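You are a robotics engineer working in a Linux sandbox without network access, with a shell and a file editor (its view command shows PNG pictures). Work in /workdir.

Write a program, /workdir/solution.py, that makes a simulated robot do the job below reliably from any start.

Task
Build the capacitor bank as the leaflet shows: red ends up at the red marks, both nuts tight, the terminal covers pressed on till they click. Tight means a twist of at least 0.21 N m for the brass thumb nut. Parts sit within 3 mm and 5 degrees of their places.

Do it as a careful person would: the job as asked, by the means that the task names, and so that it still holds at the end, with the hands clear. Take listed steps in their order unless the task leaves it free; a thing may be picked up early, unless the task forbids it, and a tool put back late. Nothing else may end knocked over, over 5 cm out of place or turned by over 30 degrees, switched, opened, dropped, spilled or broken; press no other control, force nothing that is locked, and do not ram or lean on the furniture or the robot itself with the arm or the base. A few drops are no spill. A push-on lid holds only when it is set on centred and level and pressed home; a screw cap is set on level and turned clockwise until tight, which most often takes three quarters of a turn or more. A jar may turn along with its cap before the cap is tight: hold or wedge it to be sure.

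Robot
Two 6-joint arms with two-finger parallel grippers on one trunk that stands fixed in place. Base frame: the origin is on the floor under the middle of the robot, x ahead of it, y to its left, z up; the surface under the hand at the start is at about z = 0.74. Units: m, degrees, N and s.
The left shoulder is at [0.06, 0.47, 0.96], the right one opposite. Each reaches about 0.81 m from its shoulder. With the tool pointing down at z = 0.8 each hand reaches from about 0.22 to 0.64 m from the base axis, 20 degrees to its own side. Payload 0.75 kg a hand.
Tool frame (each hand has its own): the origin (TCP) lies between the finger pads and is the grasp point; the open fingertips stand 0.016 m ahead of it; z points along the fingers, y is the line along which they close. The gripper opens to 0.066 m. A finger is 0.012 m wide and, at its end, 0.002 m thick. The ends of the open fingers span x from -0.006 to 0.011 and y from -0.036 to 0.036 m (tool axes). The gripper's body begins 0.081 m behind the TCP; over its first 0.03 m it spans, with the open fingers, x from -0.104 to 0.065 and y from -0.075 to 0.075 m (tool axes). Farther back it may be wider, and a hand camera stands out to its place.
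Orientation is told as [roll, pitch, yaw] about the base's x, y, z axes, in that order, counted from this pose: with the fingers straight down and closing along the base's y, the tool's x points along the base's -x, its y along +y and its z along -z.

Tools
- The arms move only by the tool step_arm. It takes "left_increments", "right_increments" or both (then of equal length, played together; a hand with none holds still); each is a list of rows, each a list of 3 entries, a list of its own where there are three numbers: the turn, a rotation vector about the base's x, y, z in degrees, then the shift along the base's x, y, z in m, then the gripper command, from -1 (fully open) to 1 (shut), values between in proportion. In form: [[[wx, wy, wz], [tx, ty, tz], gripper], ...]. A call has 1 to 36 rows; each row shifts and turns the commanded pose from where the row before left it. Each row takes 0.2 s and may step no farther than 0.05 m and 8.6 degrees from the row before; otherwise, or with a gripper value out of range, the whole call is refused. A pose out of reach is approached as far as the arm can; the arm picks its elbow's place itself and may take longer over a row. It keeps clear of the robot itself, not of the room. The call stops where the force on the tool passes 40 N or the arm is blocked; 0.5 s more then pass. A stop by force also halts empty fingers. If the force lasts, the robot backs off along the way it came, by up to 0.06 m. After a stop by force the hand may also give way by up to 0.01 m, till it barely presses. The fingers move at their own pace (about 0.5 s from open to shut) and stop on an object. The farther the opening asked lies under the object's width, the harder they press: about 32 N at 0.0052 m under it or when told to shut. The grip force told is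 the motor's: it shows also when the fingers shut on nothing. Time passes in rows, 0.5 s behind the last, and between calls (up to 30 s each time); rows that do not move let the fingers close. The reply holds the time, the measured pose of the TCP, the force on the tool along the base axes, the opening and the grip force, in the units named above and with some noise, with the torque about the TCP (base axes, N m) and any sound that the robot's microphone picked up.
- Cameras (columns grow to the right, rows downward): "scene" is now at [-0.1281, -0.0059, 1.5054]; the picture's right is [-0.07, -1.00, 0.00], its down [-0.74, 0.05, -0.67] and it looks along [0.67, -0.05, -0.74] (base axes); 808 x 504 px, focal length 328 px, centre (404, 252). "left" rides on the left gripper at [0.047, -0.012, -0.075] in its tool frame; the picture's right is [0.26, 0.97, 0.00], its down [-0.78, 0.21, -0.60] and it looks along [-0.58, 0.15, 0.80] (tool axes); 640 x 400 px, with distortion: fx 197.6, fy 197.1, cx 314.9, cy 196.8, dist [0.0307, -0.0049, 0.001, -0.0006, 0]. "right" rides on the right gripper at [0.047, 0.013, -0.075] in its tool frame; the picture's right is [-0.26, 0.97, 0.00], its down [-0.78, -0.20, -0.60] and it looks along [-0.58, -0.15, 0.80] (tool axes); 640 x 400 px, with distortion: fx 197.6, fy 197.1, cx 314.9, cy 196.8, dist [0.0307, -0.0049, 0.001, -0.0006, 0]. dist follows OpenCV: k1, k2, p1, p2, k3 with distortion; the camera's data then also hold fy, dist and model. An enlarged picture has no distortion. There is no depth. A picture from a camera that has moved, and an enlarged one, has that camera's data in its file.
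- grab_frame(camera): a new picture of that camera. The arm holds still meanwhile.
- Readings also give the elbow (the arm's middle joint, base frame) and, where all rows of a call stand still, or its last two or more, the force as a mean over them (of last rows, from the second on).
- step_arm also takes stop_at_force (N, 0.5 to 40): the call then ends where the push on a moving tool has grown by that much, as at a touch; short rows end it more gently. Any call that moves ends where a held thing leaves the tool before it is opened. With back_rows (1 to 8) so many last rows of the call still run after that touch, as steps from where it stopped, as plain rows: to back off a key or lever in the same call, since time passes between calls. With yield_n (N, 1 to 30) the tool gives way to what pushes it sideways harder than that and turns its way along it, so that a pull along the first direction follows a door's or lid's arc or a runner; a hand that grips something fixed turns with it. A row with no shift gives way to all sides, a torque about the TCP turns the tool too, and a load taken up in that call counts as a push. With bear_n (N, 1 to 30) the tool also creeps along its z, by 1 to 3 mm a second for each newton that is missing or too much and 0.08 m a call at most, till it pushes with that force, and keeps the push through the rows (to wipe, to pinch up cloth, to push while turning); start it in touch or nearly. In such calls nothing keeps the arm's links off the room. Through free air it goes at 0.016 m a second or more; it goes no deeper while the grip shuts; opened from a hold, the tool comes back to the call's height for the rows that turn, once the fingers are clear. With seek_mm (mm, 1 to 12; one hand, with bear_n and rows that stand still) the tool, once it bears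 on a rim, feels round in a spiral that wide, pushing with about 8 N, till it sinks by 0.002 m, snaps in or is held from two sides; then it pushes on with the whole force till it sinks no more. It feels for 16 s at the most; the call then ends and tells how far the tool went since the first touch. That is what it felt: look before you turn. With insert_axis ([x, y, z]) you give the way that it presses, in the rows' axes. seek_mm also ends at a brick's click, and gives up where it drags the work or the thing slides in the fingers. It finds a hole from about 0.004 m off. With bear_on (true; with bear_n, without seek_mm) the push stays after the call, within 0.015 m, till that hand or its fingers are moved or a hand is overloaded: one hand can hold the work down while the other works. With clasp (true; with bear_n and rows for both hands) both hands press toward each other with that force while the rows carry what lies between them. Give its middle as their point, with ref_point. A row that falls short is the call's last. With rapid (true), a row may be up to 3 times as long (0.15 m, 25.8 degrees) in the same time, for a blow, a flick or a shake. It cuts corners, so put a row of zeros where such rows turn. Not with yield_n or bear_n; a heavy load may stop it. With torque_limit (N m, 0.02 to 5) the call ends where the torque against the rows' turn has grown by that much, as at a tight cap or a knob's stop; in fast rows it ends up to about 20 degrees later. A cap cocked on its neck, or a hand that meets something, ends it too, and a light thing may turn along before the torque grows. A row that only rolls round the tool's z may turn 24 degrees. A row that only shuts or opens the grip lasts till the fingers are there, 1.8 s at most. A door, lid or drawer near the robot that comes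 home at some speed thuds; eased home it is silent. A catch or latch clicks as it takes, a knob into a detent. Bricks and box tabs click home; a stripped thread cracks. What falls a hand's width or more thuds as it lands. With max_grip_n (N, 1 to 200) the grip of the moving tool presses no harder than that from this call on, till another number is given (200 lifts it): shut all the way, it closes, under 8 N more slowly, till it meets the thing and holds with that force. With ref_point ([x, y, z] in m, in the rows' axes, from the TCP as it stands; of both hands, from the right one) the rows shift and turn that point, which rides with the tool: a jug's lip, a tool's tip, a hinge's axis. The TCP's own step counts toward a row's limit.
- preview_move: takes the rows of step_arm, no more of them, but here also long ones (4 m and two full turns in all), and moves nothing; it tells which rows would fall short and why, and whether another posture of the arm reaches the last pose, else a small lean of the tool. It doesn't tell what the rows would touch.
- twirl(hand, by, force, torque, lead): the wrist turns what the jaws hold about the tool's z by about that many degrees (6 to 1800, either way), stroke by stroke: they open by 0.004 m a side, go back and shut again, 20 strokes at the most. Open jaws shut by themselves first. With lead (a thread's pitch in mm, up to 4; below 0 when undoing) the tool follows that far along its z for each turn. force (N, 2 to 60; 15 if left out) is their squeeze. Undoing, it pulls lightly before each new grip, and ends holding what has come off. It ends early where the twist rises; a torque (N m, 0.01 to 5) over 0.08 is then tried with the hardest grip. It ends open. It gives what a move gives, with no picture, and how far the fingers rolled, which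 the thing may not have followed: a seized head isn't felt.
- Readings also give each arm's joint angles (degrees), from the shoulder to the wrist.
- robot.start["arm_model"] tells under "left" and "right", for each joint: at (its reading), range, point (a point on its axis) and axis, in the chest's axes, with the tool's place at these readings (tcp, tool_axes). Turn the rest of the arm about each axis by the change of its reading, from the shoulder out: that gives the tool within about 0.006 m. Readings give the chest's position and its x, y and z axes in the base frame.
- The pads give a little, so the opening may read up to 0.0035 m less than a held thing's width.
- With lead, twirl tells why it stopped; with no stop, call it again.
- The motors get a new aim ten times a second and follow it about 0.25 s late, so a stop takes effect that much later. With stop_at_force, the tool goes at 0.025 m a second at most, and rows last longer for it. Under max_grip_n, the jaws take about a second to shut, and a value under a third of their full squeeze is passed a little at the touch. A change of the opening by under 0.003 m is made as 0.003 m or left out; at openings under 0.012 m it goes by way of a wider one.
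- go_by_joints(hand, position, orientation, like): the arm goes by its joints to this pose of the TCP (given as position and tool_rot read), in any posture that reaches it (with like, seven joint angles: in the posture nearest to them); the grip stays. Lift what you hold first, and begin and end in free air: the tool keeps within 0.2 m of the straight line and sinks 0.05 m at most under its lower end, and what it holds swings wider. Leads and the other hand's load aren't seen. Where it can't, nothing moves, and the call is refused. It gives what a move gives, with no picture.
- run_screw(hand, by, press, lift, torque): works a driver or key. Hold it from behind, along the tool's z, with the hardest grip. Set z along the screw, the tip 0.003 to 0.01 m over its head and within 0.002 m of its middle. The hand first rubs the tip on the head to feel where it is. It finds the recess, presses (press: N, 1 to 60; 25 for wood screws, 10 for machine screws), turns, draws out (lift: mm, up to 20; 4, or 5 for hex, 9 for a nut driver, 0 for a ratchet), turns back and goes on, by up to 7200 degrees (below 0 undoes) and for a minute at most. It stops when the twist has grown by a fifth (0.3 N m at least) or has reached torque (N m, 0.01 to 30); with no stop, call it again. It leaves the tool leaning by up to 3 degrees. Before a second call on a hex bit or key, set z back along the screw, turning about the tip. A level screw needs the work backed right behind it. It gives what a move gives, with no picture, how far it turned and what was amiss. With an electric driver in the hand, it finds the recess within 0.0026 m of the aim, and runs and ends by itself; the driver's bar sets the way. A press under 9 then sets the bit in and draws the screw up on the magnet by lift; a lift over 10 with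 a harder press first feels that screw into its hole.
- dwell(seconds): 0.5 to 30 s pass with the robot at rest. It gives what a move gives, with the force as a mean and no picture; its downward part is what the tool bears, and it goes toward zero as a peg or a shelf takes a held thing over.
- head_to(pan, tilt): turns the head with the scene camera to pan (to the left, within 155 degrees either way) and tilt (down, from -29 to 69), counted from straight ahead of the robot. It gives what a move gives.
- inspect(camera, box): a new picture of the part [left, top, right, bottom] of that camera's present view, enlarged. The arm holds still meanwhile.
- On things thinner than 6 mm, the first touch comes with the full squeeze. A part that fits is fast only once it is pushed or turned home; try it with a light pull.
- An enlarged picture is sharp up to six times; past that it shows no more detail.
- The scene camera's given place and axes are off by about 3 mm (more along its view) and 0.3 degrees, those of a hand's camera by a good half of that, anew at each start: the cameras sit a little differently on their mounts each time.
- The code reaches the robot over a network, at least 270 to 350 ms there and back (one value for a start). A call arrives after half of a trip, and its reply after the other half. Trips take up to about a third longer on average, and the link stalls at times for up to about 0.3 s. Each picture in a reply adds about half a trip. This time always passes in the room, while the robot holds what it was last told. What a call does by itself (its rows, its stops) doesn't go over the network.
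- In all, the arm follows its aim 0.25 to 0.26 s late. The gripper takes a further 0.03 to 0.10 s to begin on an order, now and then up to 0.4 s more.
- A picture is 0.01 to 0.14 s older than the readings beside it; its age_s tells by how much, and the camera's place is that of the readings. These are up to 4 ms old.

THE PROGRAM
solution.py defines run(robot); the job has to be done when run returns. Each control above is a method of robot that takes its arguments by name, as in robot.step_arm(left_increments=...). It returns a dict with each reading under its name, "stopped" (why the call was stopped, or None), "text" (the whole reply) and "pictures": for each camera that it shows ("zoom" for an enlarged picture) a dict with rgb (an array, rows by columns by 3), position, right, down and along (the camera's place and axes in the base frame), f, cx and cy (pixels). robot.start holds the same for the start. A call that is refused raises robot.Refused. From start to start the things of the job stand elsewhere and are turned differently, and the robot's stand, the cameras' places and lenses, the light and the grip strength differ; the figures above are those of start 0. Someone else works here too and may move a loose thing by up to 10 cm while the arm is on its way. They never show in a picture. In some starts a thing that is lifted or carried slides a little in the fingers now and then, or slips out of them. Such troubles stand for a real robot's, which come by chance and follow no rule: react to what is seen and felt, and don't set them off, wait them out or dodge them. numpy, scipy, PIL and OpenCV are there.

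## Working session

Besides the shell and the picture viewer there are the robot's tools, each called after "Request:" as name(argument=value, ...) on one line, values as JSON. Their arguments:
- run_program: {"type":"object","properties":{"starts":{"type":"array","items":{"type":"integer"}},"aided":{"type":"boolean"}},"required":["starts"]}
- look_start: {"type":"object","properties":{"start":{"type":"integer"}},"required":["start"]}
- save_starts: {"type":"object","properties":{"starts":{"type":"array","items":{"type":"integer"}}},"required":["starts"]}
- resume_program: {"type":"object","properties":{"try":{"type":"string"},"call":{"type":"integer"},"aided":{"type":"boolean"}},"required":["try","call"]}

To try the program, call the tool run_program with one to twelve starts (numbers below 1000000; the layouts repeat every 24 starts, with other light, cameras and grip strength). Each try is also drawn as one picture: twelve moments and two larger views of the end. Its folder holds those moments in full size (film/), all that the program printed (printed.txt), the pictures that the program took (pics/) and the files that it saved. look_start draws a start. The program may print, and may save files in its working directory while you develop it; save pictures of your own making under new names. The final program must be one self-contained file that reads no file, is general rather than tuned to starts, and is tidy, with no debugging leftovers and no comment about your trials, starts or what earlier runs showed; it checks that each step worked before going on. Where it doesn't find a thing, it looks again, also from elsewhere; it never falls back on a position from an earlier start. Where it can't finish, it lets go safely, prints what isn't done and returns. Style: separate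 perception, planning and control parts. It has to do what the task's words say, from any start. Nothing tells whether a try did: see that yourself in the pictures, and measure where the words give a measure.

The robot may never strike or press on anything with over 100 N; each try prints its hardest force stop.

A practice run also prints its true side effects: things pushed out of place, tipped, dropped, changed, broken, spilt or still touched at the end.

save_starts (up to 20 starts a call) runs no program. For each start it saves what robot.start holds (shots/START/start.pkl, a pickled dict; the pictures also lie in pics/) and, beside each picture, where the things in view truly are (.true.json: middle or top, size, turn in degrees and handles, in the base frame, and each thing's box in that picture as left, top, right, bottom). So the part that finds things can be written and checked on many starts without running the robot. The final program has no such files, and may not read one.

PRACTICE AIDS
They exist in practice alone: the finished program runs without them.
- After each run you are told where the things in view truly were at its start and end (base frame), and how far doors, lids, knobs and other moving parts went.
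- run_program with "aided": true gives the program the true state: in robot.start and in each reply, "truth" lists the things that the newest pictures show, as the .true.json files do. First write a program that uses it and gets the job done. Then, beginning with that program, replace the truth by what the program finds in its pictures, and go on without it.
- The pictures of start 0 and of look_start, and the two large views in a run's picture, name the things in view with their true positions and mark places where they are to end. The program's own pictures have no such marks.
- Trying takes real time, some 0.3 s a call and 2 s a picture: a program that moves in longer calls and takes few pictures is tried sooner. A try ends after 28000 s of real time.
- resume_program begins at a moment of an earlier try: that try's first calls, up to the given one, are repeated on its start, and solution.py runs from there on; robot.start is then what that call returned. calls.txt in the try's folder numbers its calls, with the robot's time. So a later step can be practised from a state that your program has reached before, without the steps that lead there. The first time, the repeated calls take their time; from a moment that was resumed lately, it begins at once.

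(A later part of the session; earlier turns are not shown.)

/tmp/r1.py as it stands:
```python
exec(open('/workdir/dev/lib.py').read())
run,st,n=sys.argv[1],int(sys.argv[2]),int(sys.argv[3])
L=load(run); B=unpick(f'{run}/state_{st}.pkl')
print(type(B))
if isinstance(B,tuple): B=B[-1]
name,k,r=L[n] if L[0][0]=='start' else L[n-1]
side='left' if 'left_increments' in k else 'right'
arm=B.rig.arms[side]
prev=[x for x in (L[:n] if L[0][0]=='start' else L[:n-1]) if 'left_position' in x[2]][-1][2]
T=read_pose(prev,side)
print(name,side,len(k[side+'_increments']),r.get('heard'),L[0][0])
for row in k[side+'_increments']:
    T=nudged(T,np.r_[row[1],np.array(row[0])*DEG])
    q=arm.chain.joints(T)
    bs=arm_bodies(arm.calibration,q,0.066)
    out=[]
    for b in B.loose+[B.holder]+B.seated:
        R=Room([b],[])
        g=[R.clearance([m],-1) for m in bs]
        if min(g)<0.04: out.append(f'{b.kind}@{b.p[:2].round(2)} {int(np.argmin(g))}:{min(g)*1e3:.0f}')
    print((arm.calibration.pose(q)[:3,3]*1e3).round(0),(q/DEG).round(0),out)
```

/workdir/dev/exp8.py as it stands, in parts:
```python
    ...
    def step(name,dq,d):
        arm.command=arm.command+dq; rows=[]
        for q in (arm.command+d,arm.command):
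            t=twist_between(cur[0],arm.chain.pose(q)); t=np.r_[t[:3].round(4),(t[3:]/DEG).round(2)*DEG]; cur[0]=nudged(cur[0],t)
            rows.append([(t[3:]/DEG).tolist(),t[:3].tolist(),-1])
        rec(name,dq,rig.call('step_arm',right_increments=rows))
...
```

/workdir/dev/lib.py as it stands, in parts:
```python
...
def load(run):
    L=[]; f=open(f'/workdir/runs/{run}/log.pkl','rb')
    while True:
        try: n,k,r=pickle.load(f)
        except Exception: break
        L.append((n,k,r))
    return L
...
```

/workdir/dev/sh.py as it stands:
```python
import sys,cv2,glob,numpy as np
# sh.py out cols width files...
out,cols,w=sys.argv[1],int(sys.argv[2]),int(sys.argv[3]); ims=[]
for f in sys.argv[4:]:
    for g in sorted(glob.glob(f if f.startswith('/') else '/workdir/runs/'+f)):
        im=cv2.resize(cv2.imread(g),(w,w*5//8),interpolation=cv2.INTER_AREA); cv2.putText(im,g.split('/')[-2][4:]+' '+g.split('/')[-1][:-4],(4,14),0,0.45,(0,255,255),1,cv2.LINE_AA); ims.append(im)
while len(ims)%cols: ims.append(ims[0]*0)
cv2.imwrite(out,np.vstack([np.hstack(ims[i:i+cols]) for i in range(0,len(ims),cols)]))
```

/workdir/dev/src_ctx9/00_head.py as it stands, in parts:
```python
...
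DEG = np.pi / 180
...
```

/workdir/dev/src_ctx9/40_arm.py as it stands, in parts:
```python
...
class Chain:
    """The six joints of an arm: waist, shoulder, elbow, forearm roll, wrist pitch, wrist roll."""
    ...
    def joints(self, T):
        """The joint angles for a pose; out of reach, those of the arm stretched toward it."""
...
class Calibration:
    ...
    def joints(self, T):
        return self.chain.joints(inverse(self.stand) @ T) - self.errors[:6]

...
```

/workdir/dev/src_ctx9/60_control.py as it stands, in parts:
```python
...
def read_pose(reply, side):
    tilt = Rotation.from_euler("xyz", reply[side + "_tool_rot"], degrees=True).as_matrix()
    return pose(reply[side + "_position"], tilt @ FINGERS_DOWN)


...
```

```bash
cd /workdir/dev; sed -n 150,343p src/20_vision.py; cat src/00_head.py
```

```text
    def match(self, reach):
        """Looks for each edge along its normal. Gives the offsets in pixels and how sure each is (0 to 1)."""
        if not len(self.rows):
            return np.zeros(0), np.zeros(0)
        stride = 0.5 if reach < 5 else 1.0
        pad, near = int(2 / stride), int(1 / stride)
        steps = np.arange(-round(reach / stride) - pad, round(reach / stride) + pad + 1) * stride
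        line = self.pixels[:, None] + steps[:, None] * self.normal[:, None]
        aside = (np.clip(1.5 * self.weight, 1.1, 2.2)[:, None] * self.normal[:, ::-1] * (1, -1))[:, None]
        colours = sum(self.view.sample(line + k * aside) for k in (-1, 0, 1)) / 3
        quality = np.take_along_axis(tints(colours), self.tint[:, None, None], 2)[..., 0]
        count, span = len(steps) - 2 * pad, int(np.ceil(1.5 / stride))

        def change(values, offset, width):
            return values[:, pad + offset + width:][:, :count] - values[:, pad + offset - width:][:, :count]

        rise = change(quality, 0, span)
        rise = np.where((self.tint == STEEL)[:, None], np.abs(rise) * greyness(colours[:, 2 * pad:]), rise)
        before, here, after = (np.linalg.norm(change(colours, k, near), axis=2) for k in (-1, 0, 1))
        contrast = here / (colours[:, pad:-pad].mean(2) + 0.15)
        sharp = self.view.plain * np.clip((contrast - 2.2 * min(np.median(contrast), 1.5 * self.view.grain) - 0.01) / 0.06, 0, 1)
        sure = np.maximum(np.clip((rise - 0.02) / 0.13, 0, 1) * (here > 0.025), sharp) * (here >= before) * (here >= after)
        offsets = steps[pad:-pad]
        best = np.argmax(sure * (1 + np.clip(rise, 0, 0.6)) * np.exp(-(offsets / reach) ** 2), 1)
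        before, here, after, sure = (a[np.arange(len(best)), best] for a in (before, here, after, sure))
        fine = 0.5 * (before - after) / np.minimum(before - 2 * here + after, -1e-6)
        return offsets[best] + stride * np.clip(fine, -0.5, 0.5), sure

    def support(self, body=None):
        """The share of the edges that the picture bears out, and how much edge is in sight."""
        offsets, sure = self.match(2.5)
        tolerance = np.clip(0.35 * MM * self.view.focal[0] / np.linalg.norm(self.points - self.view.camera[:3, 3], axis=1), 1.2, 2.2)
        weight = self.weight * np.array([body in (None, b) for b in self.bodies])[self.owner]
        seen = (np.abs(offsets) < tolerance) * np.minimum(2 * sure, 1)
        telling = weight * np.where(self.tint >= STEEL, 0.35, 1)
        return float(telling @ seen / (telling.sum() + 1e-6)), float(weight.sum())


BLUR = 0.4   # pixels by which all edges of a picture may lie inside or outside their true places


def refine(views, bodies, free, others=(), reaches=(6, 3, 2), priors=None):
    """Moves the free things ({view or body: slack}) till the bodies' edges lie on those in the pictures.

    The slack counts from the pose in priors, or else from the present one. Gives the traces and, for each free
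    thing, the covariance of its twist.
    """
    origin = {thing: (priors or {}).get(thing, thing.T) for thing in free}
    ends = np.cumsum([0] + [basis.shape[1] for basis in free.values()])
    part = {thing: slice(a, b) for thing, a, b in zip(free, ends, ends[1:])}
    x = np.concatenate([np.linalg.lstsq(basis, twist_between(origin[thing], thing.T), rcond=None)[0]
                        for thing, basis in free.items()] + [[0]])
    for number, reach in enumerate(reaches):
        if number in (0, len(reaches) - 1):
            traces = [Trace(view, bodies, others) for view in views]
        for _ in range(2):
            rates, offsets, weights = [], [], []
            for trace in traces:
                offset, sure = trace.match(reach)
                rates.append(np.column_stack([np.einsum("ni,nij->nj", trace.normal, trace.motion(thing)) @ basis
                                              for thing, basis in free.items()] + [np.full(len(offset), BLUR)]))
                offsets.append(offset)
                weights.append(sure * trace.weight / 0.45 ** 2)
            rates, offsets, weights = np.vstack(rates), np.concatenate(offsets), np.concatenate(weights)
            step, x[-1] = np.zeros(len(x)), 0
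            for width in np.array([0.6, 0.4, 0.25, 0.25]) * reach:
                robust = weights / (1 + ((offsets - rates @ step) / width) ** 2) ** 2
                firmness = rates.T @ (rates * robust[:, None]) + np.eye(len(x))
                step = np.linalg.solve(firmness, rates.T @ (robust * offsets) - x)
            x = x + step
            for thing, basis in free.items():
                thing.T = nudged(origin[thing], basis @ x[part[thing]])
            for trace in traces:
                trace.update()
    spread = np.linalg.inv(firmness)
    return traces, {thing: basis @ spread[part[thing], part[thing]] @ basis.T for thing, basis in free.items()}


def edges_in(image, low, high):
    """The rows, columns and uphill directions of the edges in an image with one channel or more."""
    dx, dy = (cv2.Sobel(image * 1000, cv2.CV_32F, a, 1 - a).reshape(*image.shape[:2], -1) for a in (1, 0))
    steepest = np.argmax(dx ** 2 + dy ** 2, 2)[..., None]
    dx, dy = (np.take_along_axis(d, steepest, 2)[..., 0] for d in (dx, dy))
    rows, columns = np.nonzero(cv2.Canny(dx.astype(np.int16), dy.astype(np.int16), low, high, L2gradient=True))
    return rows, columns, np.arctan2(dy[rows, columns], dx[rows, columns])


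def edge_distances(view, window, keys, shrink):
    """For each key (tint * 8 + direction): the distance from each pixel of the window to such an edge."""
    (left, top), (right, bottom) = window
    patch = cv2.resize(view.rgb[top:bottom, left:right], None, fx=1 / shrink, fy=1 / shrink,
                       interpolation=cv2.INTER_AREA)
    smooth = cv2.GaussianBlur(patch, (0, 0), 0.8)
    qualities = tints(smooth)
    maps = np.zeros((len(keys),) + patch.shape[:2], np.float32)

    def distances(rows, columns, chosen):
        clear = np.ones(patch.shape[:2], np.uint8)
        clear[rows[chosen], columns[chosen]] = 0
        return np.minimum(cv2.distanceTransform(clear, cv2.DIST_L2, 3), 100) * shrink

    for tint in set(keys // 8):
        rows, columns, heading = edges_in(qualities[..., tint], 200, 330)
        for index in np.flatnonzero(keys // 8 == tint):
            way = keys[index] % 8 * np.pi / 4
            agree = np.cos(heading - way)
            chosen = agree > 0.78
            if tint == STEEL:
                within = patch[(rows + round(2 * np.sin(way))).clip(0, len(patch) - 1),
                               (columns + round(2 * np.cos(way))).clip(0, patch.shape[1] - 1)]
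                chosen = (np.abs(agree) > 0.78) & (greyness(within) > 0.5)
            maps[index] = distances(rows, columns, chosen)
    if view.plain:
        rows, columns, heading = edges_in(0.45 * np.log(smooth + 0.12), 90, 160)
        for way in range(4):
            any_edge = distances(rows, columns, np.abs(np.cos(heading - way * np.pi / 4)) > 0.85)
            maps[keys % 4 == way] = np.minimum(maps[keys % 4 == way], 1.5 * any_edge + 1)
    return maps


def search(view, bodies, thing, basis, others=(), count=1200):
    """Moves one thing (the view or a body), within its slack, to where the edges fit best."""
    trace = Trace(view, bodies, others)
    if len(trace.rows) < 8:
        return
    dice = np.random.default_rng(0)
    if len(trace.rows) > 220:
        trace.keep(dice.choice(len(trace.rows), 220, replace=False, p=trace.weight / trace.weight.sum()))
        trace.weight = np.ones(220)
    rates = trace.motion(thing) @ basis
    metric = np.einsum("nij,nik->jk", rates, rates) / len(rates)
    spread = np.sqrt(np.trace(metric))
    if spread < 1.5:
        return
    limit = np.array(view.rgb.shape[1::-1])
    window = np.clip([trace.pixels.min(0) - 3 * spread - 8, trace.pixels.max(0) + 3 * spread + 8], 0, limit).astype(int)
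    keys, layer = np.unique(trace.keys, return_inverse=True)
    shrink = 2 if np.prod(window[1] - window[0]) > 90000 else 1
    maps = edge_distances(view, window, keys, shrink)
    weight = trace.weight / trace.weight.sum()
    flat_rates = rates.reshape(-1, basis.shape[1]).T.astype(np.float32) / shrink
    base = ((trace.pixels - window[0] + 0.5) / shrink).astype(np.float32)

    def cost(tries, cap):
        at = (base + (tries.astype(np.float32) @ flat_rates).reshape(len(tries), -1, 2)).astype(np.int32)
        far = maps[layer, at[..., 1].clip(0, maps.shape[1] - 1), at[..., 0].clip(0, maps.shape[2] - 1)]
        return np.minimum(far / cap, 1) @ weight + 0.004 * (tries ** 2).sum(1)

    tries = dice.normal(size=(count, basis.shape[1])) * dice.uniform(0.3, 1.6, (count, 1))
    for cap in np.geomspace(max(0.7 * spread, 3.0), 2.5, 7):
        best = tries[np.argsort(cost(tries, cap))[:24]]
        stride = np.linalg.cholesky(np.linalg.inv(np.eye(len(metric)) * 4 + metric / (0.25 * cap) ** 2))
        steps = dice.normal(size=(count // 2, len(metric))) * dice.uniform(0.3, 1.5, (count // 2, 1))
        tries = np.vstack([best, best[dice.integers(24, size=count // 2)] + steps @ stride.T])
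    thing.T = nudged(thing.T, basis @ tries[np.argmin(cost(tries, 2.5))])


def locate(view, bodies, thing, basis, others=(), free=None, priors=None):
    """Finds the pose of one thing within its slack, refined along with all free things. Gives the trace and its covariance.

    The fit starts both from a search and from the expected pose; the one that the picture bears out better is kept.
    """
    free = free or {thing: basis}
    expected = {each: each.T for each in free}
    search(view, bodies, thing, basis, others)
    fits = []
    for start in [thing.T] + [expected[thing]] * (size(twist_between(thing.T, expected[thing])) > 0):
        for each in free:
            each.T = start if each is thing else expected[each]
        (trace,), spreads = refine([view], bodies, free, others, priors={**expected, **(priors or {})})
        fits.append((trace.support()[0], trace, spreads[thing], {each: each.T for each in free}))
        if fits[-1][0] > 0.85:
            break
    _, trace, spread, poses = max(fits, key=lambda fit: fit[0])
    for each, T in poses.items():
        each.T = T
    return trace, spread


def fit_teeth(view, nut, basis, others, expected):
    """Refines a nut's pose on its teeth, whose turn is unknown. Gives the trace."""
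    fits, free = [], np.c_[basis, slack(0, np.array([0, 0, 3]), nut.T[:3, :3])]
    for spin in np.arange(0, 15, 3) * DEG:
        probe = Body(KNURL, nut.T @ pose(R=about(2, spin)))
        fits += refine([view], [probe], {probe: free}, others, (8, 4, 2), {probe: expected @ pose(R=about(2, spin))})[0]
    trace = max(fits, key=lambda fit: fit.support()[0])
    nut.T = pose(trace.bodies[0].p, swing(nut.axis, trace.bodies[0].axis) @ nut.T[:3, :3])
    return trace


def credible(trace):
    """Whether a picture bears out enough of a fit. The more edge is in sight, the smaller a share will do."""
    share, in_sight = trace.support()
    return in_sight > 10 and share > np.interp(in_sight, (100, 300), (0.56, 0.43))
"""Builds the capacitor bank of the leaflet with two arms.

The file has five parts: geometry, the shapes of the parts, perception, planning and control.
Lengths are in metres and angles in radians, except in the shape tables, which are in millimetres.
"""
import functools
import itertools

import cv2
import numpy as np
from scipy.spatial import ConvexHull
from scipy.spatial.transform import Rotation

cv2.setNumThreads(1)

# ======================================================================================
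# Geometry
# ======================================================================================

MM = 1e-3
DEG = np.pi / 180
X, Y, Z = np.eye(3)


def unit(v):
    v = np.asarray(v, float)
    return v / np.maximum(np.linalg.norm(v, axis=-1, keepdims=True), 1e-12)


def size(v):
    return float(np.linalg.norm(v))


def turn(rotvec):
    return Rotation.from_rotvec(rotvec).as_matrix()


def rotvec(R):
    return Rotation.from_matrix(R).as_rotvec()


def swing(a, b):
    """The least rotation that takes direction a to direction b."""
    axis = np.cross(a, b)
    if size(axis) < 1e-9:
        axis = np.cross(a, X if abs(unit(a)[0]) < 0.9 else Y) * 1e-9
    return turn(unit(axis) * np.arctan2(size(axis), np.dot(a, b)))


def angle(a, b):
    return float(np.arctan2(size(np.cross(a, b)), np.dot(a, b)))


def pose(p=(0, 0, 0), R=None):
    T = np.eye(4)
    T[:3, 3] = p
    if R is not None:
        T[:3, :3] = R
    return T


def inverse(T):
    return pose(-T[:3, :3].T @ T[:3, 3], T[:3, :3].T)


def carry(T, points):
    return np.asarray(points) @ T[:3, :3].T + T[:3, 3]


def shifted(T, shift):
    return pose(T[:3, 3] + shift, T[:3, :3])


def turned(T, R, pivot):
    return pose(pivot + R @ (T[:3, 3] - pivot), R @ T[:3, :3])


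def nudged(T, twist):
    """T after a twist: a shift, then a rotation vector about T's origin, both in base axes."""
    return pose(T[:3, 3] + twist[:3], turn(twist[3:]) @ T[:3, :3])


def twist_between(A, B):
    return np.r_[B[:3, 3] - A[:3, 3], rotvec(B[:3, :3] @ A[:3, :3].T)]


def slack(shift_mm, turn_deg, axes=None):
    """How far a pose may be off, as columns of twists (one standard deviation each)."""
    spread = np.r_[np.ones(3) * shift_mm * MM, np.ones(3) * turn_deg * DEG]
    basis = np.kron(np.eye(2), np.eye(3) if axes is None else axes) * spread
    return basis[:, spread > 0]


def covariance(basis):
    return basis @ basis.T
```

```bash
cd /workdir/dev; for r in 037_start20 037_start21 037_start2; do echo == $r; python3 - $r <<'E'
import re,sys
last=None
for l in open(f'/workdir/runs/{sys.argv[1]}/notes.txt'):
    if '=====' in l: step=l.strip()
    if 'tracked' in l:
        v=[float(x) for x in re.findall(r'-?\d+\.?\d*',l.split('] [')[-1])]
        if last and max(abs(a-b) for a,b in zip(v,last))>1.2: print(step[:40],l.strip()[:140])
        last=v
    if 'TROUBLE' in l or ' ! ' in l and 'snap' not in l: print(l.strip()[:120])
E
done; cat st.py | head -40
```

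```text
== 037_start20
[50] ===== bottom link 1 t=139 real=162 [83]   tracked 1.7 [  0.96 365.45] [-4.6 -3.7  0.  -0.  -0.   1.1] [468.58 -88.42 754.02]
[85] ===== bottom link 2 t=191 real=217 [89]   tracked 5 [  0.96 329.34] [-8.6 -6.6  0.  -0.  -0.   1.1] [459.77 -94.98 754.02]
[589]   ! step_arm None ['right hand out of reach, approached as far as the arm can: row 3 (row 3: joint 2 at its end (1
== 037_start21
== 037_start2
import sys,glob,re
for d in sorted(glob.glob(f'/workdir/runs/{sys.argv[1]}_start*'),key=lambda d:int(d.split('start')[1])):
    L=open(d+'/notes.txt').read().split('\n'); cur=None; rows=[]
    for l in L:
        m=re.search(r'===== (.*) t=(\d+) real=(\d+)',l)
        if m and m[1]!='trouble' and 'down' not in m[1]:
            cur=dict(name=m[1],aims=0,tr=0,seat='',t=m[2],real=m[3],nb=0); rows.append(cur)
        elif cur:
            if '] aim ' in l: cur['aims']+=1
            if 'TROUBLE' in l: cur['tr']+=1
            if 'NO BEAR' in l: cur['nb']+=1
            if 'seated at' in l:
                v=[float(x) for x in re.findall(r'-?\d+\.?\d*',l.split('seated at')[1])]
                if cur['name'].startswith('nut'): v[2]-=8
                if (v[0]**2+v[1]**2)**.5>1.6 or abs(v[2])>1.2 or v[3]>2: cur['seat']+=str([round(x,1) for x in v])
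    print(d.split('/')[-1],'last',rows[-1]['name'],'t',rows[-1]['t'],'real',rows[-1]['real'],'|','; '.join(f"{r['name']}:"+(f" {r['aims']} aims" if r['aims']>1 else '')+(f" {r['tr']} TROUBLE" if r['tr'] else '')+(f" {r['nb']} nb" if r['nb'] else '')+r['seat'] for r in rows if r['aims']>1 or r['tr'] or r['seat'] or r['nb']))
```

```bash
cd /workdir/dev; ./ln 037_start20 60 96 170; ./ln 037_start20 584 592 200;  python3 st.py 037
```

```text
[60] again [-0.1 0.7 1.2 0 -0.1 0.1]
[61] again [0.1 0.6 0.6 0 -0.1 0.1]
[62] grasp link 22.8 [-4.9 -8.3 5.4] [0 0.5 0.3 0 -0.1 0.1]
[64] sight right link 0.94 111 [-0.1 0 0.4 -0.1 0.3 -0.4]
[65] travel right 3 [-0.1 -0.1 -1.4 -0.4 0 0.3] q [43.56 60.22 44.52 21.56 60.85 -54.56]
[66] bearings right 0.94 146 [0.5 -0.4 -0.5 0.1 -0.1 0]
[67] sight right link 0.96 111 [-0.1 -0.8 0.3 0.1 1.1 0.2]
[68] bring 0.012 [2.5 0.6 2.8 2.6 0.6 2.3]
[69] bearings right 0.90 150 [0.2 0 -0.2 0.1 0 0.1]
[70] sight right link 0.99 112 [0.3 1.1 -0.8 0.5 -0.6 0.2]
[71] bring 0.005 [0.2 -0.5 1.2 0.3 -0.5 0.6]
[71] aim [0 0 0]
[72] line 0.006500000000000001 [-0.6 0.1 -0.3 -0.5 0.1 -1] [0.6 0.8 0.1]
[73] sink 3.0 [0 0] [-0.1 -0.1 3.9 0.7 0.8 -0.2]
[74] sink 3.0 [0 0] [1 -0.2 0.8 0.7 0.6 -0.3]
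[75] sink 3.0 [0 0] [1.3 -0.1 -0.2 0.6 0.4 -0.3]
[76] sink 3.0 [0 0] [1.5 0.2 -0.3 0.8 0.3 -0.2]
[77] tracked 1.7 [0.96 355.98] [0 -0.1 0 0 0 0] [473.22 -84.67 754.02]
[78] bearings right 0.94 144 [0.1 0.3 -0.1 0.1 0 0]
[79] sight right link 1.00 114 [0.1 0.3 -0.3 0.1 -0.3 0]
[79] held at [1 0.4 -0.2 1.1 0 -0.2] landing [-0.11 -0.06 0]
[83] tracked 1.7 [0.96 365.45] [-4.6 -3.7 0 0 0 1.1] [468.58 -88.42 754.02]
[84] bearings right 0.94 232 [0.9 -0.1 0.2 0 0 0]
[85] sight right link 1.00 143 [0 0.6 -0.4 0.2 -0.3 0]
[85] seated at [-0.26 -0.08 -0.7] 0.6
[85] ===== bottom link 2 t=191 real=217
[85] take 0.9167189459360714 right [0.38 -0.12 0.76]
[86] travel right 2 [-0.2 -2.8 -2.9 0.6 0.6 -1.2] q [48.79 33.04 90.67 -3.35 54.62 52.7]
[88] bearings right 0.42 60 [1.6 0.8 2 -0.3 -0.8 0.2]
[88] NO BEARINGS
[89] tracked 5 [0.96 329.34] [-8.6 -6.6 0 0 0 1.1] [459.77 -94.98 754.02]
[90] sight right link 0.97 144 [1.1 0.4 -0.1 -0.1 0.6 -0.1]
[91] down 0.018 [-1.6 -1.5 -1.1 0.1 -0.1 0.1]
[92] sight right link 0.97 144 [0 0 -0.1 0 0.3 -0.1]
[93] down 0.007 [-1.1 -1.1 0.3 0.1 -0.3 0.3]
[94] down 0.002 [0 0.3 0.2 0.4 -0.6 -0.2]
[95] down 0 [-0.4 -0.6 -0.4 0.2 -0.5 0.1]
[96] grasp link 22.8 [-9 -12.2 3] [-0.3 -0.5 -0.5 0.2 -0.4 0.1]
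[584] down 0 [0.8 -0.6 1.3 0.5 -0.2 1.1]
[585] again [-0.3 -0.2 1.6 1 0.1 0.7]
[586] again [-0.4 -1.3 1.3 0.5 0.2 1]
[587] again [-0.8 -2.6 1.5 0.4 0.3 0.3]
[588] again [-0.8 -2.6 1.5 0.5 0.4 0.3]
[589] ! step_arm None ['right hand out of reach, approached as far as the arm can: row 3 (row 3: joint 2 at its end (1 is at the shoulder); short by 0.003 m and 0.0 degrees)']
[589] again [-0.8 -2.5 1.5 0.5 0.4 0.2]
[590] grasp link 23.2 [-11 -29.4 5.8] [-0.5 -2.4 1.6 0.6 0.7 0]
[592] sight right link 0.84 102 [0.1 0.2 0.3 1.2 -0.6 2.5]
037_start2 last END t 1973 real 3447 | bottom link 3: 2 aims; cell 5: 1 nb; top link 2:[1.1, 0.1, 1.3, 1.3]; white terminal: 1 nb; clamp bar: 1 nb; nut 1: 1 nb; red cover:[-1.3, -1.3, 1.1, 0.2]; black cover: 1 nb
037_start4 last END t 1026 real 1101 | bottom link 1: 4 aims; bottom link 2: 3 aims; cell 3: 1 nb; cell 4: 1 TROUBLE; cell 5: 1 nb; cell 6: 1 nb; spacer: 6 TROUBLE
037_start8 last END t 1151 real 1228 | cell 3: 1 TROUBLE; cell 4: 1 nb; cell 5: 1 nb; cell 6: 6 TROUBLE
037_start20 last END t 2071 real 3820 | bottom link 2: 1 nb; bottom link 3: 3 aims; cell 4: 1 nb; cell 6: 2 aims 1 nb; white terminal: 1 nb; clamp bar: 1 nb; nut 2: 2 aims[0.9, 1.5, -7.0, 0.0]; red cover: 2 aims[-1.2, -1.7, 0.5, 0.3]; black cover: 1 nb
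037_start21 last END t 2114 real 4100 | finding the parts: 1 nb; bottom link 1:[-0.6, -0.1, -1.2, 0.8]; cell 4: 1 nb; cell 5: 1 nb; spacer: 2 aims[0.7, 0.6, -1.4, 0.1]; top link 2: 2 aims; red terminal: 2 aims 1 nb; clamp bar: 1 nb; nut 1: 1 nb; nut 2: 2 aims[-0.0, 0.6, -7.2, 0.2]; red cover: 2 aims[1.0, 0.9, 1.4, 0.2]; black cover: 1 nb[-0.3, 2.3, 0.2, 0.1]
037_start23 last END t 1438 real 1738 | bottom link 1: 1 nb[-0.3, 0.5, -1.3, 0.8]; cell 4: 2 aims; cell 6: 1 nb; red terminal: 1 nb; clamp bar: 1 nb; nut 1: 1 nb; nut 2: 6 TROUBLE[-0.1, -0.3, -10.5, 0.6]
```

```bash
cd /workdir/dev; for n in 76 82 86; do python3 /tmp/r1.py 037_start20 50 $n | cut -c1-150; done; python3 - <<'E'
exec(open('/workdir/dev/lib.py').read())
L=load('037_start20')
for n in range(72,88):
    name,k,r=L[n]
    if 'right_force' in r: print(n,name,r['right_position'],r['right_tool_rot'],r['right_force'],r['right_grip_width'])
E
python3 sh.py /tmp/b.jpg 2 700 '037_start20/o0077*' '037_start20/o0078*' '037_start20/o0083*' '037_start20/o0084*'
```

```text
<class 'tuple'>
step_arm right 1 None start
[474.  12. 772.] [ 44.  62.  46.  22.  57. -55.] ['spacer@[ 0.56 -0.1 ] 1:19', 'link@[ 0.38 -0.01] 2:18', 'link@[0.38 0.04] 2:23', 'holder@[ 0.47 -0.0
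<class 'tuple'>
step_arm right 6 None start
[476.  14. 782.] [ 43.  62.  46.  23.  57. -55.] ['spacer@[ 0.56 -0.1 ] 1:21', 'link@[ 0.38 -0.01] 2:24', 'link@[0.38 0.04] 2:28', 'holder@[ 0.47 -0.0
[478.  15. 790.] [ 43.  61.  46.  23.  57. -55.] ['spacer@[ 0.56 -0.1 ] 1:22', 'link@[ 0.38 -0.01] 2:27', 'link@[0.38 0.04] 2:32', 'holder@[ 0.47 -0.0
[478.  14. 799.] [ 43.  60.  46.  23.  58. -55.] ['spacer@[ 0.56 -0.1 ] 1:25', 'link@[ 0.38 -0.01] 2:31', 'link@[0.38 0.04] 2:34', 'holder@[ 0.47 -0.0
[477.  14. 808.] [ 43.  59.  46.  22.  59. -54.] ['spacer@[ 0.56 -0.1 ] 1:28', 'link@[ 0.38 -0.01] 2:37', 'link@[0.38 0.04] 2:36', 'holder@[ 0.47 -0.0
[477.  14. 817.] [ 43.  58.  46.  22.  60. -54.] ['spacer@[ 0.56 -0.1 ] 1:31', 'holder@[ 0.47 -0.08] 2:27']
[477.  14. 825.] [ 43.  57.  46.  22.  60. -54.] ['spacer@[ 0.56 -0.1 ] 1:36', 'holder@[ 0.47 -0.08] 2:33']
<class 'tuple'>
step_arm right 25 None start
[466.   6. 768.] [ 44.  63.  46.  22.  60. -55.] ['spacer@[ 0.56 -0.1 ] 1:21', 'link@[ 0.38 -0.01] 2:11', 'link@[0.38 0.04] 2:15', 'holder@[ 0.47 -0.0
[464.   5. 761.] [ 44.  63.  45.  22.  61. -54.] ['spacer@[ 0.56 -0.1 ] 1:17', 'link@[ 0.38 -0.07] 2:39', 'link@[ 0.38 -0.01] 2:7', 'link@[0.38 0.04] 
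[461.   3. 753.] [ 44.  64.  45.  22.  61. -54.] ['spacer@[ 0.56 -0.1 ] 1:12', 'link@[ 0.38 -0.12] 0:37', 'link@[ 0.38 -0.07] 2:34', 'link@[ 0.38 -0.0
[459.   2. 745.] [ 44.  65.  44.  22.  61. -54.] ['spacer@[ 0.56 -0.1 ] 1:14', 'link@[ 0.38 -0.12] 0:34', 'link@[ 0.38 -0.07] 2:28', 'link@[ 0.38 -0.0
[456.   0. 736.] [ 44.  66.  44.  22.  62. -54.] ['spacer@[ 0.56 -0.1 ] 1:16', 'link@[ 0.38 -0.12] 0:30', 'link@[ 0.38 -0.07] 2:21', 'link@[ 0.38 -0.0
[453.  -4. 740.] [ 44.  65.  46.  21.  62. -50.] ['spacer@[ 0.56 -0.1 ] 0:18', 'link@[ 0.38 -0.12] 0:30', 'link@[ 0.38 -0.07] 2:25', 'link@[ 0.38 -0.0
[449.  -8. 745.] [ 44.  63.  49.  20.  62. -45.] ['spacer@[ 0.56 -0.1 ] 0:22', 'link@[ 0.38 -0.12] 0:29', 'link@[ 0.38 -0.07] 2:29', 'link@[ 0.38 -0.0
[442. -16. 751.] [ 44.  60.  52.  20.  61. -38.] ['spacer@[ 0.56 -0.1 ] 1:31', 'link@[ 0.38 -0.12] 0:34', 'link@[ 0.38 -0.07] 2:31', 'link@[ 0.38 -0.0
[436. -24. 758.] [ 44.  58.  57.  19.  61. -31.] ['spacer@[ 0.56 -0.1 ] 1:39', 'link@[ 0.38 -0.12] 0:39', 'link@[ 0.38 -0.07] 2:34', 'link@[ 0.38 -0.0
[429. -32. 765.] [ 45.  55.  61.  18.  60. -24.] ['link@[ 0.38 -0.07] 2:33', 'link@[ 0.38 -0.01] 2:0', 'link@[0.38 0.04] 2:25', 'holder@[ 0.47 -0.08] 
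[422. -41. 772.] [ 45.  52.  65.  17.  59. -16.] ['link@[ 0.38 -0.07] 1:25', 'link@[ 0.38 -0.01] 2:5', 'link@[0.38 0.04] 2:28', 'holder@[ 0.47 -0.08] 
[415. -51. 779.] [45. 49. 69. 16. 58. -9.] ['link@[ 0.38 -0.12] 1:31', 'link@[ 0.38 -0.07] 1:14', 'link@[ 0.38 -0.01] 2:12', 'link@[0.38 0.04] 2:34', 
[407. -61. 786.] [45. 46. 73. 15. 57. -1.] ['link@[ 0.38 -0.12] 1:17', 'link@[ 0.38 -0.07] 1:8', 'link@[ 0.38 -0.01] 2:19', 'holder@[ 0.47 -0.08] 1:7'
[400. -71. 792.] [45. 43. 77. 13. 56.  6.] ['link@[ 0.38 -0.12] 1:10', 'link@[ 0.38 -0.07] 1:16', 'link@[ 0.38 -0.01] 2:27', 'holder@[ 0.47 -0.08] 1:1
[392. -82. 799.] [46. 40. 81. 12. 55. 14.] ['link@[ 0.38 -0.12] 1:18', 'link@[ 0.38 -0.07] 1:25', 'link@[ 0.38 -0.01] 2:35', 'holder@[ 0.47 -0.08] 1:2
[385. -93. 805.] [46. 37. 85. 10. 54. 22.] ['link@[ 0.38 -0.12] 1:25', 'link@[ 0.38 -0.07] 2:34', 'holder@[ 0.47 -0.08] 1:35']
[ 377. -105.  811.] [46. 34. 89.  9. 53. 30.] ['link@[ 0.38 -0.12] 1:34']
[ 370. -117.  817.] [46. 31. 93.  7. 51. 38.] []
[ 362. -129.  823.] [47. 28. 97.  4. 50. 47.] []
[ 362. -131.  805.] [47. 31. 96.  4. 50. 47.] ['link@[ 0.38 -0.12] 1:32', 'link@[ 0.38 -0.07] 2:36']
[ 363. -130.  775.] [47. 35. 97.  5. 46. 47.] ['link@[ 0.38 -0.12] 2:11', 'link@[ 0.38 -0.07] 2:14']
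[ 362. -131.  759.] [47. 37. 97.  5. 44. 46.] ['link@[ 0.38 -0.12] 2:12', 'link@[ 0.38 -0.07] 2:10']
[ 362. -131.  750.] [47. 38. 97.  5. 43. 46.] ['link@[ 0.38 -0.12] 2:12', 'link@[ 0.38 -0.07] 2:9']
[ 362. -131.  745.] [47. 38. 97.  5. 42. 46.] ['link@[ 0.38 -0.12] 2:11', 'link@[ 0.38 -0.07] 2:8']
[ 362. -131.  745.] [47. 38. 97.  5. 42. 46.] ['link@[ 0.38 -0.12] 2:11', 'link@[ 0.38 -0.07] 2:8']
72 step_arm [0.4734, 0.0128, 0.7782] [2.4, -24.8, 88.7] [-1.1, -1.4, 5.5] 0.0228
73 step_arm [0.4738, 0.0126, 0.7762] [2.4, -24.8, 88.4] [-7.5, -7.4, 7.1] 0.0228
74 step_arm [0.4748, 0.0125, 0.7731] [2.1, -24.8, 88.4] [3.1, 3.0, 3.9] 0.0228
75 step_arm [0.4751, 0.0126, 0.7721] [1.9, -24.8, 88.5] [4.4, 2.4, 6.8] 0.0228
76 step_arm [0.4752, 0.0128, 0.772] [1.8, -25.0, 88.6] [15.6, 12.7, 8.9] 0.0228
80 step_arm [0.475, 0.013, 0.7721] [1.9, -25.1, 88.6] [13.7, 11.8, -2.0] 0.0228
81 step_arm [0.4749, 0.0125, 0.7725] [2.1, -25.1, 88.4] [-9.2, -8.0, 0.2] 0.0241
82 step_arm [0.468, 0.0076, 0.775] [3.8, -23.2, 88.5] [21.9, 21.8, -24.1] 0.0269
86 step_arm [0.3763, -0.1234, 0.8131] [-0.4, -3.2, -2.0] [3.6, 2.1, 5.9] 0.038
87 go_by_joints [0.3759, -0.1239, 0.8122] [-1.0, -3.5, -1.4] [-4.7, -6.0, 2.2] 0.038
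```

View /tmp/b.jpg

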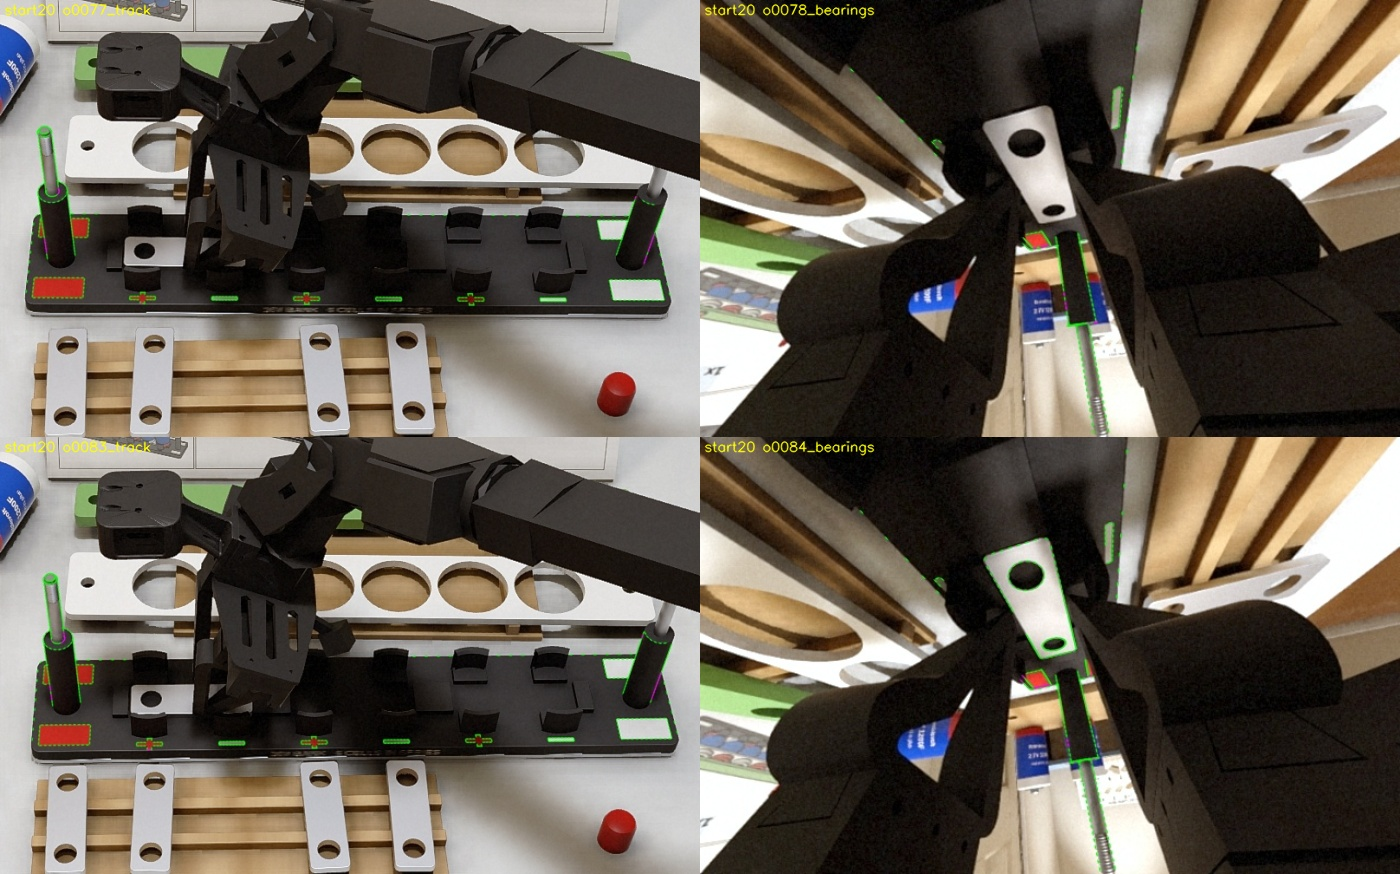

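```bash
cd /workdir/dev; cat ed.py; python3 - <<'E'
exec(open('/workdir/dev/lib.py').read())
L=load('037_start20')
for n in range(583,591):
    name,k,r=L[n]
    if 'right_force' in r: print(n,name,r['right_position'],r['right_joint angles'],(Chain((0.06,-0.47,0.96)).joints(read_pose(r,'right'))/DEG).round(1))
print(L[0][2]['arm_model']['right'])
E
cat /tmp/t9.py | head -60; cat hook.py | head -90
```

```text
import glob
def _f(f): return glob.glob(f'/workdir/dev/src/{f}*.py')[0]
def sub(f,a,b,new):
    f=_f(f); s=open(f).read(); assert s.count(a)==1,(f,a,s.count(a)); i=s.index(a); j=s.index(b,i+1) if b else len(s)
    open(f,'w').write(s[:i]+new+s[j:])
def rep(f,a,b):
    f=_f(f); s=open(f).read(); assert s.count(a)==1,(f,a,s.count(a)); open(f,'w').write(s.replace(a,b))
583 step_arm [0.3681, 0.0905, 0.7701] [70.5, 70.9, 0.0, 31.6, -33.4, 69.3, 79.3] [ 70.5  70.9  31.5 -33.4  69.4  79.3]
584 step_arm [0.3699, 0.0921, 0.7698] [70.6, 70.4, 0.0, 32.9, -34.6, 67.7, 79.7] [ 70.6  70.5  32.7 -34.7  67.8  79.7]
585 step_arm [0.3688, 0.0925, 0.7701] [70.5, 70.2, 0.0, 33.1, -34.2, 67.6, 80.2] [ 70.6  70.3  33.  -34.3  67.7  80.3]
586 step_arm [0.3687, 0.0914, 0.7699] [70.5, 70.2, 0.0, 33.1, -34.2, 67.9, 79.7] [ 70.6  70.2  33.2 -34.3  67.8  79.8]
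587 step_arm [0.3682, 0.0901, 0.7701] [70.5, 70.3, 0.0, 32.9, -34.1, 68.5, 80.1] [ 70.6  70.3  32.9 -34.2  68.5  80.3]
588 step_arm [0.3682, 0.0901, 0.7701] [70.5, 70.3, 0.0, 32.8, -34.0, 68.5, 80.1] [ 70.6  70.1  33.2 -34.1  68.3  80.2]
589 step_arm [0.3682, 0.0902, 0.7701] [70.5, 70.3, 0.0, 32.8, -34.0, 68.5, 80.1] [ 70.6  70.3  32.9 -34.1  68.5  80.2]
590 step_arm [0.3685, 0.0904, 0.7702] [70.4, 70.6, 0.0, 32.2, -33.6, 68.8, 80.1] [ 70.5  70.5  32.2 -33.7  68.8  80.1]
{'at': [50.72, 10.82, 0.0, 75.74, 0.09, 94.03, 50.6], 'range': [[-175.0, 175.0], [-104.0, 70.0], [0.0, 0.0], [2.0, 178.0], [-175.0, 175.0], [-105.0, 126.0], [-175.0, 175.0]], 'point': [[0.06, -0.47, -0.048], [0.06, -0.47, 0.0], [0.06, -0.47, 0.0], [0.1327, -0.3811, 0.2835], [0.2591, -0.2266, 0.2955], [0.3223, -0.1493, 0.3015], [0.3215, -0.1501, 0.1967]], 'axis': [[0.0, 0.0, 1.0], [-0.774, 0.6331, 0.0], [0.0, 0.0, 0.0], [-0.774, 0.6331, 0.0], [0.632, 0.7726, 0.06], [-0.7741, 0.6331, 0.0016], [-0.0078, -0.0069, -0.9999]], 'slides': [False, False, False, False, False, False, False], 'tcp': [0.3208, -0.1507, 0.1017], 'tool_axes': [[-1.0, -0.0013, 0.007], [-0.0013, 1.0, -0.0069], [-0.007, -0.0069, -1.0]]}
exec(open('/workdir/dev/lib.py').read())
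# dry plan of the whole job on a surveyed state
def dry(path,dy=0,dx=0):
    n,B=unpick(path); B.vacated=[]; B.places=leaflet()
    for b in B.bodies+B.walls[1:]: b.T=shifted(b.T,(dx,dy,0))
    out=[]
    def pick(arm,part,tool):
        B.loose.remove(part); arm.load=part; arm.hold=inverse(tool)@part.T; out.append(f'{arm.side[0]}^{arm.calibration.joints(tool)[2]/DEG:.0f}')
    def put(arm,place,mf=None):
        c,tool=B.stance(arm,place,B.room())
        if tool is None: raise Trouble('no stance')
        part=arm.load; part.T=part.seat=tool@arm.hold; arm.load=None; B.seated.append(part); place.part=part
        out.append(f'{arm.side[0]}{"_" if place.depth else "~"}{arm.calibration.joints(tool)[2]/DEG:.0f}/{angle(tool[:3,2],-Z)/DEG:.0f}({c:.0f})')
    def pass_on(giver,placer,goal):
        taker,cell,room=B.rig.partner(giver),giver.load,B.room()
        plans=(plan_handover(giver,taker,room,grip)[1] for grip in passing_grips(taker,placer,room,goal))
        give,take=next(filter(None,plans),(None,None))
        if give is None: raise Trouble('no pass')
        taker.load,giver.load=cell,None; taker.hold=inverse(take)@give@giver.hold; out.append('>')
        if len(out)>200: raise Trouble('loop')
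        return taker
    B.pick,B.put,B.pass_on=pick,put,pass_on; B.click_on=lambda p:0
    for p in B.places:
        t=time.time(); out.append('| '+p.name.replace('bottom link','bl').replace('terminal','t'))
        try: B.fill(p)
        except Trouble as e: out.append(f'TROUBLE {e}'); break
        if time.time()-t>8: out.append(f'{time.time()-t:.0f}s')
    print(path,dx,dy,' '.join(out),flush=True)
    print('   floor',[round(strain(a,tool_pose(carry(B.holder.T,(0,0.104*np.sign(a.chain.shoulder[1]),TIP)),-Z,X*np.sign(a.chain.shoulder[1]))),1) for a in B.rig.arms.values()])
def first(run):
    import re
    n=re.search(r'\[(\d+)\] ===== bottom link 1',open(f'/workdir/runs/{run}/notes.txt').read())[1]
    return f'{run}/state_{n}.pkl'
if __name__=='__main__':
    for a in sys.argv[1:]:
        r,*d=a.split(','); dry(first(r),*map(float,d))
# ---------------- development harness (never in the final program) ----------------
import pickle, time, traceback, sys, base64, zlib
np.set_printoptions(precision=2,suppress=True,linewidth=200)
class Logged:
    def __init__(s,robot):
        s.robot=robot; s.start=robot.start; s.Refused=robot.Refused; s.n=0; s.f=open('log.pkl','wb'); s.t0=time.time(); s.t=0
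        pickle.dump(('start',{},robot.start),s.f)
    def __getattr__(s,name):
        if name.startswith('__'): raise AttributeError(name)
        def call(**k):
            s.n+=1
            w=time.time(); r=getattr(s.robot,name)(**k); s.t=r.get('t',s.t)
            rr=dict(r,real=time.time()-w)
            if rr.get('pictures'): rr['pictures']={c:{**p,'rgb':cv2.imencode('.jpg',p['rgb'],[1,97,cv2.IMWRITE_JPEG_SAMPLING_FACTOR,cv2.IMWRITE_JPEG_SAMPLING_FACTOR_444])[1]} for c,p in rr['pictures'].items()}
            pickle.dump((name,k,rr),s.f); s.f.flush()
            extra=[l for l in r.get('text','').split('\n') if not l.startswith(('left_','right_','chest','head pan','t:','taken','left joints','right joints','stops so far')) and l.strip()] if name not in('grab_frame','inspect') else []
            if extra or r.get('stopped'): note('  !',name,r.get('stopped'),extra)
            return r
        return call
ROBOT=None; NOTES=open('notes.txt','w')
def note(*a):
    print(f'[{ROBOT.n if ROBOT else 0}]',*a,file=NOTES,flush=True)
def tw(t): return np.round(np.r_[t[:3]*1e3,t[3:]/DEG],1)
def overlay(tr,name,crop=False):
    v=tr.view; im=(255*np.clip(v.rgb,0,1)[:,:,::-1]**0.8).astype(np.uint8).copy()
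    if len(tr.rows):
        off,sure=tr.match(2.5)
        for p,n,a,s in zip(tr.pixels,tr.normal,off,sure):
            c=(0,255,0) if s>0.2 and abs(a)<1.2 else (255,0,255); t=n[::-1]*(1,-1)*1.5
            cv2.line(im,tuple(np.round((p-t)*8).astype(int).tolist()),tuple(np.round((p+t)*8).astype(int).tolist()),c,1,cv2.LINE_AA,3)
    cv2.imwrite(f'o{ROBOT.n:04d}_{name}.jpg',im)

RESUME=None
def _ids(robot):
    d={('shape',k):v for k,v in SHAPES.items()}; d.update({('f',k):v for k,v in FINGERS.items()})
    d.update({('g',k):v for k,v in globals().items() if isinstance(v,(type,Shape)) and k[0].isupper()}); d['robot',0]=robot
    return d
def checkpoint(obj,label):
    back={id(v):k for k,v in _ids(ROBOT).items()}
    class P(pickle.Pickler):
        def persistent_id(s,o): return back.get(id(o))
    with open(f'state_{ROBOT.n}.pkl','wb') as f: P(f).dump((ROBOT.n,obj))
    note('=====',label,f't={ROBOT.t:.0f} real={time.time()-ROBOT.t0:.0f}')
def case(name,view,*args):
    back={id(v):k for k,v in _ids(ROBOT).items()}
    class P(pickle.Pickler):
        def persistent_id(s,o): return back.get(id(o))
    rgb=view.rgb; view.rgb=cv2.imencode('.jpg',np.clip(rgb*200,0,255).round().astype(np.uint8),[1,98,cv2.IMWRITE_JPEG_SAMPLING_FACTOR,cv2.IMWRITE_JPEG_SAMPLING_FACTOR_444])[1]
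    with open(f'c{ROBOT.n:04d}_{name}.pkl','wb') as f: P(f).dump((view,)+args)
    view.rgb=rgb
def restore(path):
    d=_ids(ROBOT)
    class U(pickle.Unpickler):
        def persistent_load(s,k): return d[tuple(k)]
    ROBOT.n,obj=U(open(path,'rb')).load()
    return obj

def renew(B):
    old=B.places; B.places=leaflet()
    for a,b in zip(old,B.places): b.part=a.part
def run(robot):
    global ROBOT; ROBOT=robot=Logged(robot)
    try: job(robot)
    except Exception: note(traceback.format_exc())
```

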